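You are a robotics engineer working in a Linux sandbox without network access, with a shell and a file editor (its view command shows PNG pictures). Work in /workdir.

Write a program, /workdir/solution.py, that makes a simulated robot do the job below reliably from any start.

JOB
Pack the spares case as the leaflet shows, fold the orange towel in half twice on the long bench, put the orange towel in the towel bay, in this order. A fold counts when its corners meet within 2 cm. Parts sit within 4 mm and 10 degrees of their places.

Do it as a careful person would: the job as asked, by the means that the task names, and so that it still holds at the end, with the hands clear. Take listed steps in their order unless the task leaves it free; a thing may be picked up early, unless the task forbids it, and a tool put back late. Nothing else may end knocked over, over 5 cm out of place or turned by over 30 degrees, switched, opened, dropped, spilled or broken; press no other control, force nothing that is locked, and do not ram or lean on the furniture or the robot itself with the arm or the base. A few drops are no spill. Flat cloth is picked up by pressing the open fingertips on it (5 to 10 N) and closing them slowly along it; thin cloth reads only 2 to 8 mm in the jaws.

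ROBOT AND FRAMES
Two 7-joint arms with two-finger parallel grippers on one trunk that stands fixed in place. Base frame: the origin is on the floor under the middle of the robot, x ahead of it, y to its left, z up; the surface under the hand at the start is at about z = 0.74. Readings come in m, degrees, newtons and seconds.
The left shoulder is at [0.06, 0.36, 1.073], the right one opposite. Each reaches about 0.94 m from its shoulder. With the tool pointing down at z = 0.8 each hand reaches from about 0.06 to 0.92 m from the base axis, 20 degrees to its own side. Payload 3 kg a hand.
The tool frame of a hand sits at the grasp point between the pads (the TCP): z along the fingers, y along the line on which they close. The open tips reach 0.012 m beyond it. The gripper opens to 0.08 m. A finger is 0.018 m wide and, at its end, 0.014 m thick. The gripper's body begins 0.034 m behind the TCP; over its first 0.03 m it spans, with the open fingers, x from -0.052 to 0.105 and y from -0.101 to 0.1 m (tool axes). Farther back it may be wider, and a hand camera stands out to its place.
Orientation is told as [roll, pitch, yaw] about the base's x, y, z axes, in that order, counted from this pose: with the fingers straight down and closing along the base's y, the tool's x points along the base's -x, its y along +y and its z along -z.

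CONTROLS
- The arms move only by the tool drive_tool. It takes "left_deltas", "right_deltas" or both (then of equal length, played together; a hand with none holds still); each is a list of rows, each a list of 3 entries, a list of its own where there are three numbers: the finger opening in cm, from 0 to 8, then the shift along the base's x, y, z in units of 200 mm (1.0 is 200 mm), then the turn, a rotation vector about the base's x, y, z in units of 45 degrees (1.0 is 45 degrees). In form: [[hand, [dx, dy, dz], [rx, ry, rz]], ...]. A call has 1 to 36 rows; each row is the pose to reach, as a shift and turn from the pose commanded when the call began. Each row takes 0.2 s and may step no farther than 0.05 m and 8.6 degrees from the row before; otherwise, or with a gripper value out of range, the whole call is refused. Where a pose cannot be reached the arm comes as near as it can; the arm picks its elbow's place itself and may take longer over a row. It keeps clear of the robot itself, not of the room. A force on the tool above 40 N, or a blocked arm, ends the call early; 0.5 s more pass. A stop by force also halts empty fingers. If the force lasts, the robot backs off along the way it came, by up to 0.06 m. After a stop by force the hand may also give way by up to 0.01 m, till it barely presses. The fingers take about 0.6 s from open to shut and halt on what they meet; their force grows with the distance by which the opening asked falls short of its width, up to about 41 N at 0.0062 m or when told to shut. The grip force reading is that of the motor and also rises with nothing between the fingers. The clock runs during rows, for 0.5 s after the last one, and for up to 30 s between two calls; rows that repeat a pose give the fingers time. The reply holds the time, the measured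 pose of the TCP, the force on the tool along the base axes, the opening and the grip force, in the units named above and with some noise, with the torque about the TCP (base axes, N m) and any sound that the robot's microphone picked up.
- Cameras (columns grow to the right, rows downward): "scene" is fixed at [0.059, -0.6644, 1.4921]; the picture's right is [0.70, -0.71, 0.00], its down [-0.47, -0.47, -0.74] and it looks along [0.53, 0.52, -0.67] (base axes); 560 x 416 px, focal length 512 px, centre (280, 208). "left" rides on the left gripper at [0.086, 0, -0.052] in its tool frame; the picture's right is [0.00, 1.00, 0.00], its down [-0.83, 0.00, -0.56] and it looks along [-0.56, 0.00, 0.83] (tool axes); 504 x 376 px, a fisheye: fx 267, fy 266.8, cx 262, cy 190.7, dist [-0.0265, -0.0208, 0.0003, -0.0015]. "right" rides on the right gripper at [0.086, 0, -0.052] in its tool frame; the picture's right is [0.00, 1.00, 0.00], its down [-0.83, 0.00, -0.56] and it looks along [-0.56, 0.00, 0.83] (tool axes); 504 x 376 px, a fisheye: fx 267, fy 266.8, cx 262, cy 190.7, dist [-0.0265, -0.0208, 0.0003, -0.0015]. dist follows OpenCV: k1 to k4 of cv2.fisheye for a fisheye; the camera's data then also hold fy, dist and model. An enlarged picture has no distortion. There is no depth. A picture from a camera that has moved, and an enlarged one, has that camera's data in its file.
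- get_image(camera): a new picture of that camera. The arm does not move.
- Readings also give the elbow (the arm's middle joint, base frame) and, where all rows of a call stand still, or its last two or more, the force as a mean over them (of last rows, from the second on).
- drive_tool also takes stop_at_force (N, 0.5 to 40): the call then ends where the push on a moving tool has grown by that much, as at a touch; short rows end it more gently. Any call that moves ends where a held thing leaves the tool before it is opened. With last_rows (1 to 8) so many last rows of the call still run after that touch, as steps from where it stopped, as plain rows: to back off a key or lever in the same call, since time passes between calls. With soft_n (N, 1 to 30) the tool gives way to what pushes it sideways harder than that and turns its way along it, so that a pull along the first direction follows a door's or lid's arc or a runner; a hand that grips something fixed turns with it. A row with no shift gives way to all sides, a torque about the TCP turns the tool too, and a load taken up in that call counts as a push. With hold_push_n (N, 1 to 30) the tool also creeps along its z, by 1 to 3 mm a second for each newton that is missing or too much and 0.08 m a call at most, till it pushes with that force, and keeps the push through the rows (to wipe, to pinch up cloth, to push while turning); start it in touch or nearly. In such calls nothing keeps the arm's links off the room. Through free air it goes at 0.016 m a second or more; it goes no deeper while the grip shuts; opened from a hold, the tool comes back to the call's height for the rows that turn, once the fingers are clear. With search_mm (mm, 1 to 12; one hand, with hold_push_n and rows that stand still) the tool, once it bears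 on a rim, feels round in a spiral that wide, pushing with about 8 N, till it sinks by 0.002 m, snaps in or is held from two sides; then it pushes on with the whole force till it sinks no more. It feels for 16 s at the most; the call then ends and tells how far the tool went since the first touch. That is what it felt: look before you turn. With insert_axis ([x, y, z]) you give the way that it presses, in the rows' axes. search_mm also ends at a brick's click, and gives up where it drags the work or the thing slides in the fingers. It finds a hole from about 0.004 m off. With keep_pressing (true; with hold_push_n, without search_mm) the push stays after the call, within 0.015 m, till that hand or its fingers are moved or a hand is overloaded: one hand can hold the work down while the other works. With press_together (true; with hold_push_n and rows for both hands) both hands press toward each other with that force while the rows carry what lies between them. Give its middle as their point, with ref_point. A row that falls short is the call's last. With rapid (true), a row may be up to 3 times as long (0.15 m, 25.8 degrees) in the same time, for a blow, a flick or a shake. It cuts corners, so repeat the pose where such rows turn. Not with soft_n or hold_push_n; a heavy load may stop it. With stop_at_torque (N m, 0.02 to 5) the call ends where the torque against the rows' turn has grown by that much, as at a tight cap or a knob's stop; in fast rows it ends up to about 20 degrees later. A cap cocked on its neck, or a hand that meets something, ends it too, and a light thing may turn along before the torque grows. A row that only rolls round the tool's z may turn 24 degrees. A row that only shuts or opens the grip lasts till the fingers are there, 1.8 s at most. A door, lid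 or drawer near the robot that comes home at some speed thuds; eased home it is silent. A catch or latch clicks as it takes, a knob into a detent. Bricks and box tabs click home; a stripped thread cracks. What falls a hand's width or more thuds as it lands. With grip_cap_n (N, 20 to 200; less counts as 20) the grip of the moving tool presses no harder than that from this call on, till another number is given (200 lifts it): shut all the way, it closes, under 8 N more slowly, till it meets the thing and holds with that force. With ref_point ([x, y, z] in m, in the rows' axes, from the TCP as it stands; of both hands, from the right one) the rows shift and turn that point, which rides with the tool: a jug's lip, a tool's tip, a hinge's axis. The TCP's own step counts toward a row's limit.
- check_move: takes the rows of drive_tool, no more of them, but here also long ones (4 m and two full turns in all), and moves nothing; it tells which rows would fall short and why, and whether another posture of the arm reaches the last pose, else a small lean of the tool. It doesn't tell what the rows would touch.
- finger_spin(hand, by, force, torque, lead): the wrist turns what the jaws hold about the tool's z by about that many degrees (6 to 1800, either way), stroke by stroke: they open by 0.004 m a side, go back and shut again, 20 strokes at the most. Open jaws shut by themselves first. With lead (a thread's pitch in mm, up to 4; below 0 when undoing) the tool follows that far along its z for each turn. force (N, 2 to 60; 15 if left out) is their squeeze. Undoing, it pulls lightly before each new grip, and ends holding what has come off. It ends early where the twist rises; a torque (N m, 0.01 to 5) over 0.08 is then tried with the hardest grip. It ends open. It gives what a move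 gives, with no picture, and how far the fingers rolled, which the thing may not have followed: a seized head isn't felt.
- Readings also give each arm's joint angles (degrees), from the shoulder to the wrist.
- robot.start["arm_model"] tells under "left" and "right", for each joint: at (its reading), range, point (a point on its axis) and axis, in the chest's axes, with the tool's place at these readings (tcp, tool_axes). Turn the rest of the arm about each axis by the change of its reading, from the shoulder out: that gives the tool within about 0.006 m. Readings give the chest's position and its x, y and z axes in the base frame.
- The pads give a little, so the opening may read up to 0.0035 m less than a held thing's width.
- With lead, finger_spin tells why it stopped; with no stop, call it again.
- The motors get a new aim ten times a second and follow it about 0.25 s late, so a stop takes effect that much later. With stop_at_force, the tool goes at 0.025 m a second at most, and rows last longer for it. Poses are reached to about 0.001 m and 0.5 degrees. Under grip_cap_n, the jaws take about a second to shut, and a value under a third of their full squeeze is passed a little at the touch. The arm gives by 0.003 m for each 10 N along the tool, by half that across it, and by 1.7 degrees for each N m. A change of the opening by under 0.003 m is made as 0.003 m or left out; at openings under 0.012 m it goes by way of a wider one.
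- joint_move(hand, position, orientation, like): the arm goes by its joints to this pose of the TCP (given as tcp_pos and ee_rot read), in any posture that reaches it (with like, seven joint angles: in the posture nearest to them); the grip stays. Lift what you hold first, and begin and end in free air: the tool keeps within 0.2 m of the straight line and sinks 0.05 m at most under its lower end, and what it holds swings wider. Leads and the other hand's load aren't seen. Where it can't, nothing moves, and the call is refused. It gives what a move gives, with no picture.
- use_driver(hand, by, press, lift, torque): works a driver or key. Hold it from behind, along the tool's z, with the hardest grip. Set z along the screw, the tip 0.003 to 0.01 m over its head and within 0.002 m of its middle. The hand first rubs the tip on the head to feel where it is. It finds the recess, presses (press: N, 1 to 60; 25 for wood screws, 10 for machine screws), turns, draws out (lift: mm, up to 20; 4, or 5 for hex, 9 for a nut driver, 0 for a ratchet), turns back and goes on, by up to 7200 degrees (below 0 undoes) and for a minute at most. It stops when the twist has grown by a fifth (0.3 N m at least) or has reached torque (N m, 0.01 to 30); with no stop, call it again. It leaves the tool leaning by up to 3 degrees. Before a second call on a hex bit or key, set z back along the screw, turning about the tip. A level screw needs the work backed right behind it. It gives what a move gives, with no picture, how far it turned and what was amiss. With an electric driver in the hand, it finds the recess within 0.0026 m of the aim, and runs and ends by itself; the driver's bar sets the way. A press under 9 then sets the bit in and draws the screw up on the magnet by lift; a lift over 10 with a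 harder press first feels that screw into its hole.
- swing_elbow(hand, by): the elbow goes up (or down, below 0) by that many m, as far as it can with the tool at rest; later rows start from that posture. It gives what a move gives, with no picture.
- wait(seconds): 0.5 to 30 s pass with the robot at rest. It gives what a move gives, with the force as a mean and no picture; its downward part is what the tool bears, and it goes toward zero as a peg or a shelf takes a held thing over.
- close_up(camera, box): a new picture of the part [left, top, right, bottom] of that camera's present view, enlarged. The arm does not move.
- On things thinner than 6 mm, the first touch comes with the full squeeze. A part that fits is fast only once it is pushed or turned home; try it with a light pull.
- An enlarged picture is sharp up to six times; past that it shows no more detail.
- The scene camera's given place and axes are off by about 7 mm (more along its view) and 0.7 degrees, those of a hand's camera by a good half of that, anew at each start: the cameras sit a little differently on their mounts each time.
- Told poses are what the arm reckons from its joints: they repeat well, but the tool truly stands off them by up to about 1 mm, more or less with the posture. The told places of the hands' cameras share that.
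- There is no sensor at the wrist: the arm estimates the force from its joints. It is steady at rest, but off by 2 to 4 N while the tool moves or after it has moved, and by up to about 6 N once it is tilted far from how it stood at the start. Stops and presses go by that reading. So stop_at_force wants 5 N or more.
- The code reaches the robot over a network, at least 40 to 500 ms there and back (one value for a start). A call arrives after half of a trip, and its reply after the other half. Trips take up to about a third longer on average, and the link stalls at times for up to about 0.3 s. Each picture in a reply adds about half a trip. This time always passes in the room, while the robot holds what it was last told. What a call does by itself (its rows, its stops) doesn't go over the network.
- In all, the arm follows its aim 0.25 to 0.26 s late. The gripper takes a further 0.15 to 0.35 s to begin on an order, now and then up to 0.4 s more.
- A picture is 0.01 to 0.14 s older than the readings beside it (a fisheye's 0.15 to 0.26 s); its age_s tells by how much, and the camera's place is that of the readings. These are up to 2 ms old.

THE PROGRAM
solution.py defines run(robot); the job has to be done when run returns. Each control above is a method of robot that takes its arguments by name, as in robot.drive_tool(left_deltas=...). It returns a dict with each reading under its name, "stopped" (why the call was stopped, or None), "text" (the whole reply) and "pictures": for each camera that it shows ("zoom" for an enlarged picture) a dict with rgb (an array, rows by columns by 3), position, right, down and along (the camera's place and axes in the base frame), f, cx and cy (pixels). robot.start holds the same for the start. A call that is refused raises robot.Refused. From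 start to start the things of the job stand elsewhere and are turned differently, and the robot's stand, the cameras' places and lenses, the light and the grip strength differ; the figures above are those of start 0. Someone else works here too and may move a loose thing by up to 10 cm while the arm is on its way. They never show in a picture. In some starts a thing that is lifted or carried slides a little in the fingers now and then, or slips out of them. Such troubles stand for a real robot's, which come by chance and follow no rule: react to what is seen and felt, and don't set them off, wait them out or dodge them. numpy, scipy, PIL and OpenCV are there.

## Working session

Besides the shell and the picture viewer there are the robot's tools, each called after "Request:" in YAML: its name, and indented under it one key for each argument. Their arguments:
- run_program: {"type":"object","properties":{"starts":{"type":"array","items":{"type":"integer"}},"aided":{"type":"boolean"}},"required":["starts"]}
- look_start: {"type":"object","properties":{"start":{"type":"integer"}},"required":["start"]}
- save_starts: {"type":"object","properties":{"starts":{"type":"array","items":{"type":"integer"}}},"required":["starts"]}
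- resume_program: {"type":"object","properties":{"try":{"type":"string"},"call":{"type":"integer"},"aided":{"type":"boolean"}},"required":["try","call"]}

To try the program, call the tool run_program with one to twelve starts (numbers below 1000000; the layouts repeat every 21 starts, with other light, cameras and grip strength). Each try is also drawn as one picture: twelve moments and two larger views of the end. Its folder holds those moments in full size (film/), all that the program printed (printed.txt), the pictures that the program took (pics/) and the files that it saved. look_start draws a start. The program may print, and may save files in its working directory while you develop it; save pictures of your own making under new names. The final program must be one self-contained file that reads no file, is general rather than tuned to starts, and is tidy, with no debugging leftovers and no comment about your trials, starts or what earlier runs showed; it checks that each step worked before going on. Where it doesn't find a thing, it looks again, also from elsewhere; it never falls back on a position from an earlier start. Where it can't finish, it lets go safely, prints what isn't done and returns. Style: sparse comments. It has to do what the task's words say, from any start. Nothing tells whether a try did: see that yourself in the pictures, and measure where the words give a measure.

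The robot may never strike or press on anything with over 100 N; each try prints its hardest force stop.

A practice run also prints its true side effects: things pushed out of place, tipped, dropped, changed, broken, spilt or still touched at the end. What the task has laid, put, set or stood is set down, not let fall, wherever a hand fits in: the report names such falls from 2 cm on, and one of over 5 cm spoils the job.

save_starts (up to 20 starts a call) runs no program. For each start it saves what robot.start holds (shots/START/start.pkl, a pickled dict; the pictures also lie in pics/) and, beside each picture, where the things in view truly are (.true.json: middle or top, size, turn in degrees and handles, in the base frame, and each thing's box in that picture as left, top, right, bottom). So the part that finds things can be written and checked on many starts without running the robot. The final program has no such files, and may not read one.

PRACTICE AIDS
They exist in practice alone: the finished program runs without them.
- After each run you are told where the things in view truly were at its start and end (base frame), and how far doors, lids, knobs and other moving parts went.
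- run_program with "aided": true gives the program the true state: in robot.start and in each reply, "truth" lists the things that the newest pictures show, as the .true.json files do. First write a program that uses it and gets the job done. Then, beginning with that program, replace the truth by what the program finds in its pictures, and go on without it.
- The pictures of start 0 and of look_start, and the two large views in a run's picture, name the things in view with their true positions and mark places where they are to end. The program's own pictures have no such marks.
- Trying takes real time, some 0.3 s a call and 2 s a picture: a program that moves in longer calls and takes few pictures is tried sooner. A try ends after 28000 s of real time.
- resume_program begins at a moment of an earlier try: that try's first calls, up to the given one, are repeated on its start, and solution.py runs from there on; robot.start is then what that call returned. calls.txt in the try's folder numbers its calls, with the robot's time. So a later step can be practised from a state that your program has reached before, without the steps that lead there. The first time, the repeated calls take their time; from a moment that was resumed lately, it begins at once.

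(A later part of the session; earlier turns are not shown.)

```bash
cd /workdir && wc -l src/*.py && cat src/70_towel.py
```

```text
   448 src/00_core.py
    87 src/10_edges.py
    40 src/12_colours.py
    57 src/15_calibrate.py
   205 src/20_shapes.py
    73 src/30_site.py
   195 src/35_survey.py
   273 src/40_finding.py
   265 src/50_planning.py
   338 src/55_packing.py
   222 src/60_cloth.py
   549 src/70_towel.py
    50 src/90_job.py
  2802 total
# ---------------------------------------------------------------- handling the towel

class Nip(NamedTuple):
    """How an edge is gathered into the jaws, and how far beyond them it falls when they open."""
    opening: float
    inset: float
    roll: float
    dip: float
    press: float
    least: float
    lead: float
    height: float
    throw: float

    def arc(self, edge, goal, way, R, roll):
        """Tool poses: open on the edge, shut, seven on the way over, and open again."""
        t = np.linspace(0, 1, 7)[:, None]
        spot = at(edge + self.inset * way, BENCH + 0.018)
        shut = spot + (self.opening / 2 - 0.005) * way
        start, end = shut + self.lead * way + 0.027 * UP, at(goal - self.throw * way, BENCH + self.height)
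        over = start + (0.3 - 0.3 * np.cos(np.pi * t) + 0.4 * t) * (end - start) + 0.062 * np.sin(np.pi * t) * UP
        rolls = np.r_[self.roll, self.roll + self.dip, np.linspace(self.roll, roll, 7), roll]
        return (np.r_[[spot, shut], over, [end + 0.019 * way + 0.0105 * UP]],
                turn(np.radians(rolls)[:, None] * np.cross(UP, way)) @ R)


ONE_LAYER = Nip(opening=0.05, inset=0.022, roll=-3, dip=-5, press=8, least=0.002, lead=0.025, height=0.036, throw=0.049)
TWO_LAYERS = Nip(opening=0.06, inset=0.025, roll=-8, dip=-11, press=12, least=0.0055, lead=0.012, height=0.044, throw=0.032)


class Towel:
    """Spreads the towel, folds it twice and stows it.

    In the second fold the outer layer has the longer way round, by LAG. The first fold is made askew by about
    half of that, so that the four tips end up as close together as they can.
    """
    LAG, SKEW = 0.025, 0.009
    # How the lower layer slides in the first fold, and how its tip creeps while the towel is carried.
    SLIDE, CREEP = np.array([0, -0.006]), np.array([0.003, 0])
    # How far back and how high the hands go to lay the towel. A step back on landing keeps the held hem from tucking under.
    TRAIL = (0.295, 0.265), (0.245, 0.2), (0.18, 0.167), (0.018, 0.042), (0.03, 0.022), (0, 0.021)

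    def __init__(self, rig, site):
        self.rig, self.site, self.place = rig, site, site.towel.mean(0)
        self.obstacles = site.obstacles()
        # Spots where the jaws got no hold since the towel was last lifted, and spots that a hand did not get to.
        self.missed, self.barred = [], []
        # The ways to the open end and to the open side of the folded towel, and to the hem that it was last laid by.
        self.ways, self.hem = None, -site.bench.axes[:, 1]
        # Whether a hand held more than one layer in the last lay, and how far the second fold tends to pass its aim.
        self.doubled, self.overshoot = False, np.zeros(2)
        self.home, self.line = self.find_home()

    def look(self, layers=1):
        rig, reach = self.rig, {1: 0.24, 2: 0.2, 4: 0.15}[layers]
        for _ in range(3):
            middle, plans = at(self.place, BENCH), []
            for hand in SIDE:
                yaw = heading(middle - SHOULDER[hand])
                eyes = middle + np.array([[-0.13, -0.07, 0], [-0.13, 0.07, 0], [-0.03, 0, 0]]) @ spin(yaw).T
                eyes[:, 2] += 0.13 + 1.1 * reach
                plans.append((max(viewpoint(hand, eye, middle, yaw)[1] for eye in eyes) + 0.05 * SIDE[hand], hand, eyes))
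            _, hand, eyes = min(plans, key=lambda plan: plan[0])
            rig.park(OTHER[hand])
            views = []
            for eye in eyes:
                rig.face(hand, eye, middle)
                views.append(rig.look(hand, middle, reach))
            cloth = Cloth(views, middle, 0.7 * layers * LAYER)
            self.place = cloth.centre
            if cloth.whole:
                break
            reach = 0.27
        return cloth

    def cost(self, hand, p, R, opening):
        """For stacks of poses: the strain, or more than 1 where the hand would touch something."""
        gap = hand_gaps(p, R, opening, self.obstacles).min(1)
        return np.maximum(strain(hand, p, R), 1 + (0.006 - gap) / 0.02)

    def pinch_pose(self, hand, spot, yaws, width, pitches=(0, -8, 8, 16)):
        """The easiest way to set a hand on a spot, with its cost."""
        options = list(itertools.product(yaws, pitches))
        R = np.array([tool(*option) for option in options])
        p = at(spot, BENCH + LAYER) - TIP * R[..., 2]
        cost = np.maximum(self.cost(hand, p, R, width), 1.5 + self.site.bench.distance(spot) / 0.02)
        best = np.argmin(np.maximum(cost, 0.5) + [0.006 * abs(pitch - pitches[0]) for _, pitch in options])
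        return (p[best], R[best]), cost[best]

    def pinch_poses(self, holds, width):
        """Poses for two hands at (spot, direction to the other hand) and whether the hands swap them, or None."""
        swap = 1 if holds[0][0][1] > holds[1][0][1] else -1
        chord = swap * (holds[0][0] - holds[1][0])
        if abs(heading(chord) - 90) > 72 or norm(chord) < 0.12:
            return None
        for pitches in [(0, -8, 8, 16), (-8, -15), (-18,)][int(norm(chord) < 0.15):]:
            poses, costs = zip(*[self.pinch_pose(hand, spot, [heading(way)], width, pitches)
                                 for hand, (spot, way) in zip(SIDE, holds[::swap])])
            if max(costs) < 0.9 and arms_apart(*poses) > 0.045:
                return dict(zip(SIDE, poses)), swap
        return None

    def approach(self, poses, width, *heights):
        """Bring open hands down over their poses; whether they got there."""
        rig = self.rig
        rig.park(*[hand for hand in SIDE if hand not in poses])
        if len(poses) > 1:
            rig.gather(poses, width)
        stops = {hand: [rig.over(hand), (at(p, SAFE), eased(hand, at(p, SAFE), R))] + [(p + z * UP, R) for z in heights]
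                 for hand, (p, R) in poses.items()}
        stopped = rig.move_both(stops, width)
        if stopped:
            self.barred += [p for p, _ in poses.values()]
            rig.park(*poses)
        return not stopped

    def shut_on(self, rows, press):
        """Play rows that shut the jaws while they press; where a jolt ends them early, go on from there."""
        rig = self.rig
        for _ in range(4):
            if not rig.drive(rows, hold_push_n=press):
                return
            done = min(sum(g > rig.opening(hand) + 0.002 for _, _, g in rows[hand]) for hand in rows)
            rows = {hand: [(at(p, rig.pose(hand)[0][2]), R, min(g, rig.opening(hand)))
                           for p, R, g in poses[done:done + 1] * 3 + poses[done:]] for hand, poses in rows.items()}

    def lift(self, poses, width, by, least, most=np.inf):
        """Lift the shut hands a little; unless each holds as much cloth as wanted, put it down. Whether they hold it."""
        rig = self.rig
        starts = {hand: (rig.pose(hand)[0], R) for hand, (_, R) in poses.items()}
        rig.move_both({hand: [(p + by, R)] for hand, (p, R) in starts.items()}, grip=0, rest=2)
        amiss = [hand for hand in poses if not least < rig.opening(hand) < most]
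        if amiss:
            self.missed += [poses[hand][0] for hand in amiss]
            rig.move_both({hand: [(p + LAYER * UP, R)] for hand, (p, R) in starts.items()})
            self.release(poses, width)
        else:
            self.missed = []
        return not amiss

    def pinch(self, poses, width, thickness, press=7, least=0.002, most=np.inf):
        """Press the fingertips on the cloth, close them along it and lift; whether every hand holds it."""
        rig = self.rig
        if not self.approach(poses, width, thickness + 0.015):
            return False
        for hand, (p, R) in poses.items():
            for _ in range(3):
                rig.move(hand, (p - 0.015 * UP, R), stop_at_force=6, pace=0.3)
                if rig.pose(hand)[0][2] < p[2] + thickness:
                    break
        openings = np.r_[[width] * 3, np.arange(width, 0.016, -0.006), [0] * 4]
        self.shut_on({hand: [(*rig.pose(hand), g) for g in openings] for hand in poses}, press)
        return self.lift(poses, width, 0.025 * UP, least, most)

    def release(self, hands, width):
        rig = self.rig
        rig.set_grip(hands, list(np.linspace(0.012, width, 4)) + [width] * 2)
        rig.move_both({hand: [rig.over(hand)] for hand in hands})

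    def unpinch(self, hands, way, width, press):
        """Open the jaws on the cloth with the rear fingers at rest, so that the front ones draw the ridge flat."""
        rig = self.rig
        shut = max(rig.opening(hand) for hand in hands) + 0.003
        openings = np.r_[[0] * 3, np.arange(width, shut + 0.004, -0.006)[::-1], width, width]
        shifts = np.maximum(np.r_[0, openings[:-1]] - shut, 0) / 2
        rig.drive({hand: [(rig.pose(hand)[0] + shift * way, rig.pose(hand)[1], g) for shift, g in zip(shifts, openings)]
                   for hand in hands}, hold_push_n=press)
        rig.move_both({hand: [rig.over(hand)] for hand in hands})

    def hold_poses(self, middle, line, span):
        """Both hands on a line, with their cameras outward; they lean apart as far as the arms need."""
        poses = {}
        for pitch in (0, -10, -20)[int(0 < span < 0.15):]:
            for hand, side in SIDE.items():
                p = middle + side * span / 2 * bearing(line)
                poses[hand] = p, eased(hand, p, tool(line + 90 + 90 * side, pitch))
            if not span or arms_apart(*poses.values()) > 0.045:
                break
        return poses

    def lay_end(self, sense, span, width, length, run, hands=SIDE, slants=(0, -12, 12)):
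        """Where the hands end, and the heading of their line, to lay a cloth of this size near its folding place."""
        spots, options = self.site.spots(), []
        shape = np.array([[x, y, 0] for x in np.linspace(0.015 - length - run, 0.04, 7)
                          for y in np.linspace(-width / 2, width / 2, 7)])
        slack = np.clip(0.015 - shape[:, 0] - length, 0, None) * 0.6
        for slant in slants:
            line = self.line + slant
            way, load, apart = bearing(line - 90 * sense), 0, 1
            room = (self.site.room(spots[:, None] + shape @ spin(heading(way)).T) + slack).min(1)
            for back, rise, leans in ((0, 0.02, [0]), (length + run, length, [-12, 0, 20])):
                poses = {hand: (spots + rise * UP + SIDE[hand] * span / 2 * bearing(line) - back * way,
                                tool(line + 90 + 90 * SIDE[hand])) for hand in hands}
                for hand, (p, R) in poses.items():
                    load = np.maximum(load, np.min([strain(hand, p, leaning(hand, p, R, by)) for by in leans], axis=0))
                if span > 0.16:
                    apart = np.minimum(apart, arms_apart(*poses.values()))
            astray = norm(spots - (length / 2 - 0.028) * way - self.home) + 0.002 * abs(abs(slant) - slants[0])
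            score = (np.minimum(room, 0.01) - 0.3 * np.maximum(load - 0.8, 0) - 25 * np.maximum(0.06 - apart, 0) ** 2
                     - 0.25 * astray)
            for i in np.argsort(-score)[:30]:
                poses = self.hold_poses(spots[i] + 0.022 * UP, line, span)
                cost = max(self.cost(hand, poses[hand][0][None], poses[hand][1][None], 0.04)[0] for hand in hands)
                options.append((score[i] - (cost > 1), spots[i], line))
        return max(options, key=lambda option: option[0])[1:]

    def lay(self, sense, span):
        """Lift the cloth between both hands and draw it out on the bench, sideways to their line."""
        rig, drop, run = self.rig, 0.245, 0.05
        end, line = self.lay_end(sense, span, EDGE, drop, run)
        left, right = (rig.pose(hand)[0] for hand in SIDE)
        middle, line0, span0 = (left + right) / 2, heading(left - right), norm(left - right)
        way, top = bearing(line - 90 * sense), BENCH + drop + 0.045

        def through(stops, **options):
            poses = [self.hold_poses(*stop) for stop in stops]
            return rig.move_both({hand: [pose[hand] for pose in poses] for hand in SIDE}, **options)

        start, lifted = at(end - (drop + run) * way, top), at(middle, BENCH + 0.205)
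        stops = [(at(lifted + t * (start - lifted), top), line0 + t * (line - line0), span0) for t in np.linspace(0.2, 1, 5)]
        if not through([(lifted, line0, span0)] + stops, rest=2) and span > span0 + 0.004:
            through([(start, line, max(span - 0.015, span0)), (start, line, span)], stop_at_force=9, pace=0.4)
        # Two corners in one hand keep a fold from falling open.
        holding = sorted((hand for hand in SIDE if rig.opening(hand) > 0.0015), key=rig.opening)
        thickest = max(map(rig.opening, SIDE))
        stuck, self.doubled = thickest > (0.0058 if self.doubled else 0.008), thickest > 0.0058
        if len(holding) < 2 or stuck:
            self.place, spare = middle, [hand for hand in SIDE if hand not in holding[:1]]
            self.release(spare, 0.045)
            rig.park(*spare)
            for hand in holding[:1]:
                self.trail(hand)
            return
        span = norm(rig.pose("left")[0] - rig.pose("right")[0])
        stops = [(at(end - back * way, BENCH + height), line, span) for back, height in self.TRAIL]
        if through(stops, rest=2) and through(stops[-3:]):
            rig.move_both({hand: [(at(rig.pose(hand)[0], BENCH + 0.022), rig.pose(hand)[1])] for hand in SIDE},
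                          stop_at_force=8)
        self.unpinch(SIDE, way, 0.044, 5)
        self.place, self.hem = end - 0.095 * way, way

    def trail(self, hand):
        """Lift the cloth with one hand and draw it out on the bench, aslant so that both hands can take its edges."""
        rig, self.doubled = self.rig, False
        end, line = self.lay_end(-1, 0, 0.11, 0.34, 0, [hand], (52, -52, 40, -40))
        way, yaw = bearing(line + 90), min(line, line - 180, key=lambda yaw: abs(wrap(yaw + 45 * SIDE[hand])))
        stops = [at(end - back * way, BENCH + height) for back, height in
                 ((0.2, 0.39), (0.35, 0.38), (0.29, 0.28), (0.14, 0.12), (-0.02, 0.045), (0, 0.024))]
        stops = [(p, eased(hand, p, tool(yaw))) for p in stops]
        p, R = rig.over(hand, BENCH + 0.33 if self.site.case.distance(rig.pose(hand)[0]) < 0 else SAFE)
        if rig.move(hand, (p, eased(hand, p, R)), *stops, rest=2) and rig.opening(hand) > 0.0015:
            rig.move(hand, *stops[-3:], stop_at_force=10)
        self.place = at(rig.pose(hand)[0], BENCH) - 0.17 * way * (rig.opening(hand) > 0.0015)
        self.release([hand], 0.045)

    # Spreading

    def edge_holds(self, cloth):
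        """Pairs of spots on one edge of the towel, most promising first, with the length of cloth between them."""
< truncated lines 275-313 >
...oth.outline[::15]:
            inward = unit(cloth.centre - point)
            holds.append((0, point + 0.036 * inward, spin(45 * len(self.missed)) @ inward))
        options = []
        for (score, spot, way), hand in itertools.product(holds, SIDE):
            pose, cost = self.pinch_pose(hand, spot, heading(way) + np.array([0, 180]), 0.042)
            worth = score + 3 * norm(spot - cloth.centre) - max(cost, 0.5) - 5 * (cost > 0.9) - 0.5 * self.misses(spot)
            options.append((worth, hand, pose))
        worth, hand, pose = max(options, key=lambda option: option[0])
        if worth < -3:
            raise Trouble("the towel lies out of reach")
        held = self.pinch({hand: pose}, 0.042, max(cloth.read(cloth.height, pose[0]), 0) + 0.012, press, most=most)
        if held:
            self.trail(hand)
        return held

    def draw_out(self, cloth, corners=None):
        """One step toward a flat towel; by the corners of its top layer, if these are known."""
        cloth.corners = corners or cloth.corners
        if not self.spread_by_edge(cloth):
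            self.spread_by_tip(cloth)

    def unfold(self, cloth, tip):
        """Draw the folded towel out by its topmost corner; where more layers come along, take it farther in."""
        for inset, most in ((0.011, 0.0068), (0.022, 0.0068), (0.032, np.inf)):
            cloth.corners = [self.top_corner(tip, inset)]
            if self.spread_by_tip(cloth, 5, most):
                break

    def spread(self):
        """Returns the plan of the folds, once the towel lies flat where there is room for them."""
        for _ in range(16):
            cloth = self.look()
            corners = cloth.square()
            if corners is not None and self.site.room(corners).min() > -0.01:
                cost, plan = self.plan_folds(corners, cloth.outline)
                if cost < 1.1:
                    self.doubled = False
                    return plan
            self.draw_out(cloth)
        raise Trouble("the towel does not come to lie flat")

    # Folding

    def best_arc(self, hand, nip, edge, goal, way, cameras):
        """The cost and the poses of the easiest way for a hand to turn an edge over."""
        options = list(itertools.product(cameras, (0, -11, -22), (30, 22)))
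        p, R = map(np.array, zip(*[nip.arc(edge, goal, way, tool(heading(-camera), pitch), roll)
                                   for camera, pitch, roll in options]))
        # A straight wrist can bend on a little the other way.
        load = np.minimum(strain(hand, p, R), strain(hand, p, leaning(hand, p, R, -20)) - 0.05).max(1)
        low = [0, 1, 2, -2, -1]
        gap = [hand_gaps(ps[low], Rs[low], nip.opening, self.obstacles).min() for ps, Rs in zip(p, R)]
        cost = np.maximum(load, 1 + (0.005 - np.array(gap)) / 0.03) + 0.1 * max(self.misses(p[0, 0]) - 2, 0)
        rank = np.maximum(cost, 0.6) + [0.004 * -pitch + 0.02 * (30 - roll) for _, pitch, roll in options]
        best = np.argmin(rank + (cost > 1))
        return max(cost[best], min(rank[best], 1)), (p[best], R[best])

    def first_fold(self, tips, goals, open_end, outline):
        """The cost and the arcs of laying an edge on the opposite one; both are given from left to right."""
        way = unit((goals - tips).sum(0))
        left, costs, arcs = np.cross(UP, way) * np.sign(way[0]), [], {}
        for (hand, side), tip, goal in zip(SIDE.items(), tips, goals):
            inset = -0.03 * side * left
            cost, arcs[hand] = self.best_arc(hand, ONE_LAYER, onto(outline, tip + inset, way),
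                                             goal + inset + self.SKEW * open_end, way, [side * left])
            costs.append(cost)
        return max(*costs, 1.09 - arms_apart(*arcs.values()).min() / 0.15), arcs

    def second_fold(self, tip, goal, open_side, outline):
        """The cost and the arc of turning one end of the strip over, so that its lower tip lands on a goal."""
        way = unit(goal - tip)
        inset = -0.06 * np.cross(UP, way) * np.sign(np.cross(UP, way) @ open_side)
        edge = onto(outline, tip + inset, way)
        plans = [(*self.best_arc(hand, TWO_LAYERS, edge, goal + inset, way, [inset, -inset]), hand) for hand in SIDE]
        cost, arc, hand = min(plans, key=lambda plan: plan[0])
        return cost, {hand: arc}

    def plan_folds(self, corners, outline):
        """The cost of the best way to fold the flat towel; its first arcs and the tips that these lay the edge on."""
        plans = []
        for k in range(4):
            goals, tips = np.roll(corners, k, axis=0)[[[0, 1], [3, 2]]]
            if goals[0, 1] < goals[1, 1]:
                goals, tips = goals[::-1], tips[::-1]
            if abs(heading(goals[0] - goals[1]) - 90) < 56:
                # The hem that the towel was laid by may be wavy, and then it falls too far.
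                wavy = 0.04 * (angle(tips[0] - goals[0], self.hem) < 45)
                for stay, move in (goals, goals[::-1]):
                    first, arcs = self.first_fold(tips, goals, unit(stay - move), outline)
                    second, _ = self.second_fold(move, stay, goals[0] - tips[0], outline)
                    cost = max(first, second, 0.8) + 0.05 * min(first, second) + wavy
                    plans.append((cost, (arcs, np.array([stay, move]))))
        return min(plans, key=lambda plan: plan[0], default=(np.inf, None))

    def find_home(self):
        """The best place for the flat towel, and the heading of its edges from right to left."""
        def effort(option, errors):
            cost, spot, line = option
            squares = [Slab(spot + error, line, [EDGE / 2] * 2) for error in errors]
            return 0.6 * cost + np.mean([self.plan_folds(square.corners(BENCH)[[0, 2, 6, 4]], square.border(BENCH))[0]
                                         for square in squares])

        spots, options = self.site.spots(0.012), []
        for line in wrap(self.site.bench.yaw + np.array([180, 170, 190, 160, 200])):
            room = self.site.room(spots[:, None] + Slab([0, 0], line, [EDGE / 2] * 2).border(0, 0.03)).min(1)
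            cost = 12 * np.maximum(0.035 - room, 0) + 3 * np.abs(spots[:, 0] - 0.54) + 0.005 * abs(line - 90)
            options += [(cost[i], spots[i], line) for i in np.argsort(cost + 0.5 * np.abs(spots[:, 1]))[:40:4]]
        options = sorted(options, key=lambda option: option[0])[:24]
        options = sorted(options, key=lambda option: effort(option, np.zeros((1, 3))))[:6]
        return min(options, key=lambda option: effort(option, offsets(0.008, 2)))[1:]

    def turn_over(self, nip, arcs):
        """Gather an edge into the jaws, carry it over and let it fall forward; whether the jaws got hold of it."""
        rig = self.rig
        poses = {hand: (p[0], R[0]) for hand, (p, R) in arcs.items()}
        if not self.approach(poses, nip.opening, 0.03, 0.012):
            return False
        # The hands follow as they close, so that the inner fingers stay where they are.
        openings = np.r_[[nip.opening] * 6, np.arange(nip.opening, 0.016, -0.006), [0] * 4]
        shares = np.minimum((nip.opening - np.r_[nip.opening, openings[:-1]]) / (nip.opening - 0.01), 1)
        self.shut_on({hand: [(p[0] + 0.006 * UP + t * (p[1] - p[0]),
                              turn(min(1.25 * t, 1) ** 1.5 * turn_between(R[0], R[1])) @ R[0], g)
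                             for t, g in zip(shares, openings)] for hand, (p, R) in arcs.items()}, nip.press)
        if not self.lift(poses, nip.opening, np.mean([p[2] - p[1] for p, _ in arcs.values()], axis=0), nip.least):
            return False
        rig.move_both({hand: list(zip(p[3:-1], R[3:-1])) for hand, (p, R) in arcs.items()}, rest=1)
        openings = np.r_[np.linspace(0.014, 0.05, 5), 0.05, 0.05]
        shares = np.r_[0, (openings[:-1] - 0.008) / 0.042]
        rig.drive({hand: [(p[-2] + t * (p[-1] - p[-2]), R[-1], g) for t, g in zip(shares, openings)]
                   for hand, (p, R) in arcs.items()})
        rig.move_both({hand: [(p[-1] + 0.07 * UP, R[-1])] for hand, (p, R) in arcs.items()})
        return True

    # The tips, from the lowest in the folded towel to the topmost, are reckoned along its two ways.

    def corner_tips(self, cloth, ways, level, expected):
        """Look straight down on the corner that two ways point to; returns its tips."""
        hand = cloth.views[0].hand
        spot = at(cloth.outline[(cloth.outline @ ways.sum(0)).argmax()] - 0.005 * ways.sum(0), BENCH + level)
        self.rig.face(hand, spot + 0.25 * UP, spot)
        return cloth.tips(self.rig.look(hand, spot, 0.08), ways, level, expected)

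    def top_corner(self, tip, inset, sign=1):
        ways = self.ways * [[-sign], [-1]]
        return Corner(tip @ self.ways + inset * ways.sum(0), ways)

    def strip_tips(self, cloth, lower):
        """Where the strip's four tips lie, given where the lower ones were."""
        stay, move = (self.corner_tips(cloth, self.ways * np.c_[sign], 1.5 * LAYER, lambda top: [tip * sign]) * sign
                      for tip, sign in zip(lower, ([1, 1], [-1, 1])))
        return np.r_[stay, move[::-1]]

    def folded(self, strip):
        """Where the tips of the strip are to lie after the second fold."""
        apart = (strip[2] - strip[3]) * [-1, 1] + [self.LAG, 0]
        middle = (strip[0] + self.CREEP / 2 + strip[1]) / 2
        return np.array([strip[0], strip[1], middle + apart / 2, middle - apart / 2])

    def stack_tips(self, cloth, tips, fixed, level):
        """Where the folded towel's tips lie, given how they should; the lowest few are taken to be in their places."""
        return self.corner_tips(cloth, self.ways, level + 3.5 * LAYER,
                                lambda top: np.r_[tips[:fixed], tips[fixed:3] - tips[3] + top])

    def gap(self, tips, creep=1):
        """The widest gap between the tips, now or after the lowest has crept."""
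        tips = np.r_[tips, [tips[0] + creep * self.CREEP]]
        return max(norm(tips[:4] - tips[:4, None]).max(), norm(tips[1:] - tips[1:, None]).max())

    def fold_twice(self, tolerance):
        """Returns the picture of the folded towel and its tips, or None if the folds did not come off."""
        arcs, lower = self.spread()
        open_end = unit(lower[0] - lower[1])
        self.ways = np.array([open_end, np.cross(UP, open_end) * np.sign(np.cross(UP, open_end) @ (lower[0] - self.place))])
        if not self.turn_over(ONE_LAYER, arcs):
            self.home, self.line = self.find_home()
            return None
        self.place = lower.mean(0) - EDGE / 4 * self.ways[1]
        for misses in itertools.count():
            cloth = self.look(2)
            strip = self.strip_tips(cloth, lower @ self.ways.T + self.SLIDE)
            aims = self.folded(strip)
            tip, goal = np.array([strip[3], aims[3] - self.overshoot]) @ self.ways + BENCH * UP
            cost, arcs = self.second_fold(tip, goal, self.ways[1], cloth.outline)
            if not cloth.oblong(EDGE / 2, EDGE) or self.gap(aims) > tolerance + 0.0015 or cost > 1.15 or misses > 2:
                self.draw_out(cloth, [self.top_corner(strip[1], 0.004), self.top_corner(strip[2], 0.004, -1)])
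                return None
            if self.turn_over(TWO_LAYERS, arcs):
                break
        self.place = lower[0] - EDGE / 4 * self.ways.sum(0)
        cloth = self.look(4)
        tips, neat = self.stack_tips(cloth, aims, 2, 0), cloth.oblong(EDGE / 2, EDGE / 2)
        if neat and norm(tips[3] - aims[3]) < 0.03:
            self.overshoot += [0.7, 0.4] * (tips[3] - aims[3])
        if not neat or self.gap(tips) > tolerance + 0.005:
            self.unfold(cloth, tips[3])
            return None
        return cloth, tips

    # Stowing

    def stow(self, corners):
        """Hang the folded towel from near its spine and trail it into the bay; whether the jaws got hold of it.

        Both fingers must press on all four layers, away from the stiff folded edges, or the lowest slips out.
        """
        rig, case, (back, open_side), plans = self.rig, self.site.case, self.ways, []
        spine, bay = corners[np.argsort(corners @ back)[:2]].mean(0), case.world(BAY)
        spots = spine + np.array([[0.057, 0.021], [0.068, 0.008]]) @ self.ways
        aside = 0.016 * open_side @ np.cross(UP, back)
        trail = np.array([[x, aside, z] for x, z in
                          ((0.1, 0.16), (0.095, 0.118), (0.07, 0.088), (0.04, 0.068), (0.01, 0.053), (-0.01, 0.045))])
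        for hand, side, pitch in itertools.product(SIDE, (90, -90), range(-32, 33, 8)):
            grabs = [self.pinch_pose(hand, spot, [heading(back) + side], 0.08, [pitch]) for spot in spots]
            pose, cost = min(grabs, key=lambda grab: 9 * (grab[1] > 1.1) + self.misses(grab[0][0], 0.008))
            for yaw, roll in itertools.product(case.yaw + np.array([0, 90, 180, 270]), range(-24, 25, 12)):
                R = turn(np.radians(roll) * bearing(yaw + 90)) @ tool(yaw + side, pitch)
                path = bay + trail @ spin(yaw).T
                load = max(cost, self.cost(hand, path, np.tile(R, (len(path), 1, 1)), 0.08).max(), 0.6)
                effort = abs(pitch) / 150 + abs(roll) / 60 + rows_needed(hand, pose, (path[0], R)) / 400
                if load < 1.15:
                    plans.append((load + effort + (load > 0.95), hand, pose, [(p, R) for p in path], yaw))
        if not plans:
            raise Trouble("there is no room to take the folded towel")
        _, hand, pose, stops, yaw = min(plans, key=lambda plan: plan[0])
        if not self.pinch({hand: pose}, 0.08, 5 * LAYER, 10, 0.012 if self.missed[1:] else 0.016):
            return False
        lifted = [(at(pose[0] + ahead * back, BENCH + height), pose[1])
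                  for ahead, height in ((0.03, 0.065), (0.06, 0.12), (0.06, 0.2))]
        rig.go({hand: [*lifted, (at(stops[0][0], BENCH + 0.2), stops[0][1]), stops[0]]}, pace=0.8, rest=2)
        rig.move(hand, *stops[1:], pace=0.6)
        self.release([hand], 0.08)
        self.place, self.ways = bay, self.ways @ spin(yaw - heading(back)).T
        return True

    def in_bay(self, cloth):
        return (np.abs(self.site.case.local(cloth.outline) - BAY)[:, :2] < [0.096, 0.092]).all()

    def put_away(self, cloth, tips, tolerance):
        """Whether the folded towel has come to lie in its bay, still folded."""
        self.obstacles = self.site.obstacles()
        for _ in range(4):
            if self.stow(cloth.quad()[0]):
                tips[0] += self.CREEP
            cloth = self.look(4)
            tips = self.stack_tips(cloth, tips, 0, (FLOOR - BENCH) * self.in_bay(cloth))
            if not cloth.oblong(EDGE / 2, EDGE / 2) or self.gap(tips, 0) > tolerance:
                self.unfold(cloth, tips[3])
                return False
            if self.in_bay(cloth):
                return True
        return False
```

```bash
cd /workdir && cat src/90_job.py
```

```text
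# ---------------------------------------------------------------- the job

def clear_hands(rig):
    """Set down whatever a hand still holds, and take both hands away."""
    for hand in SIDE:
        if rig.asked[hand] == 0:
            p, R = rig.pose(hand)
            if rig.opening(hand) > 0.002:
                rig.move(hand, (at(p, BENCH + 0.025), R), stop_at_force=8)
            rig.set_grip([hand], [min(rig.opening(hand) + 0.03, 0.08)] * 3)
    rig.park(*SIDE)


def fold_and_stow(rig, site, packer):
    towel = Towel(rig, site)
    for tolerance in np.linspace(0.017, 0.021, 20):
        try:
            folded = towel.fold_twice(tolerance)
            if folded:
                packer.survey_case()
                if towel.put_away(*folded, tolerance):
                    site.towel = np.zeros((0, 3))
                    return True
        except FAULTS as trouble:
            print(f"Starting on the towel again: {trouble}.")
            clear_hands(rig)
            towel.place = look_round(rig, lambda mosaic: find_towel(mosaic, site.bench)).mean(0)
    return False


def run(robot):
    rig, parts, stowed = Rig(robot), SHAPES, False
    try:
        calibrate(rig)
        site = look_round(rig, find_site)
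        packer = Packer(rig, site)
        packer.survey()
        parts = packer.pack_all()
        stowed = fold_and_stow(rig, site, packer)
        if not parts:
            packer.inspect()
            parts = packer.pack_all() if packer.unpacked() else []
    except (*FAULTS, robot.Refused) as trouble:
        print(f"Stopped: {trouble}.")
    try:
        clear_hands(rig)
    except (*FAULTS, robot.Refused) as trouble:
        print(f"The hands may not be clear: {trouble}.")
    undone = [f"packing the {shape.name}" for shape in parts] + ["folding and stowing the towel"] * (not stowed)
    print("Not done: " + ", ".join(undone) + "." if undone else "Done.")
```

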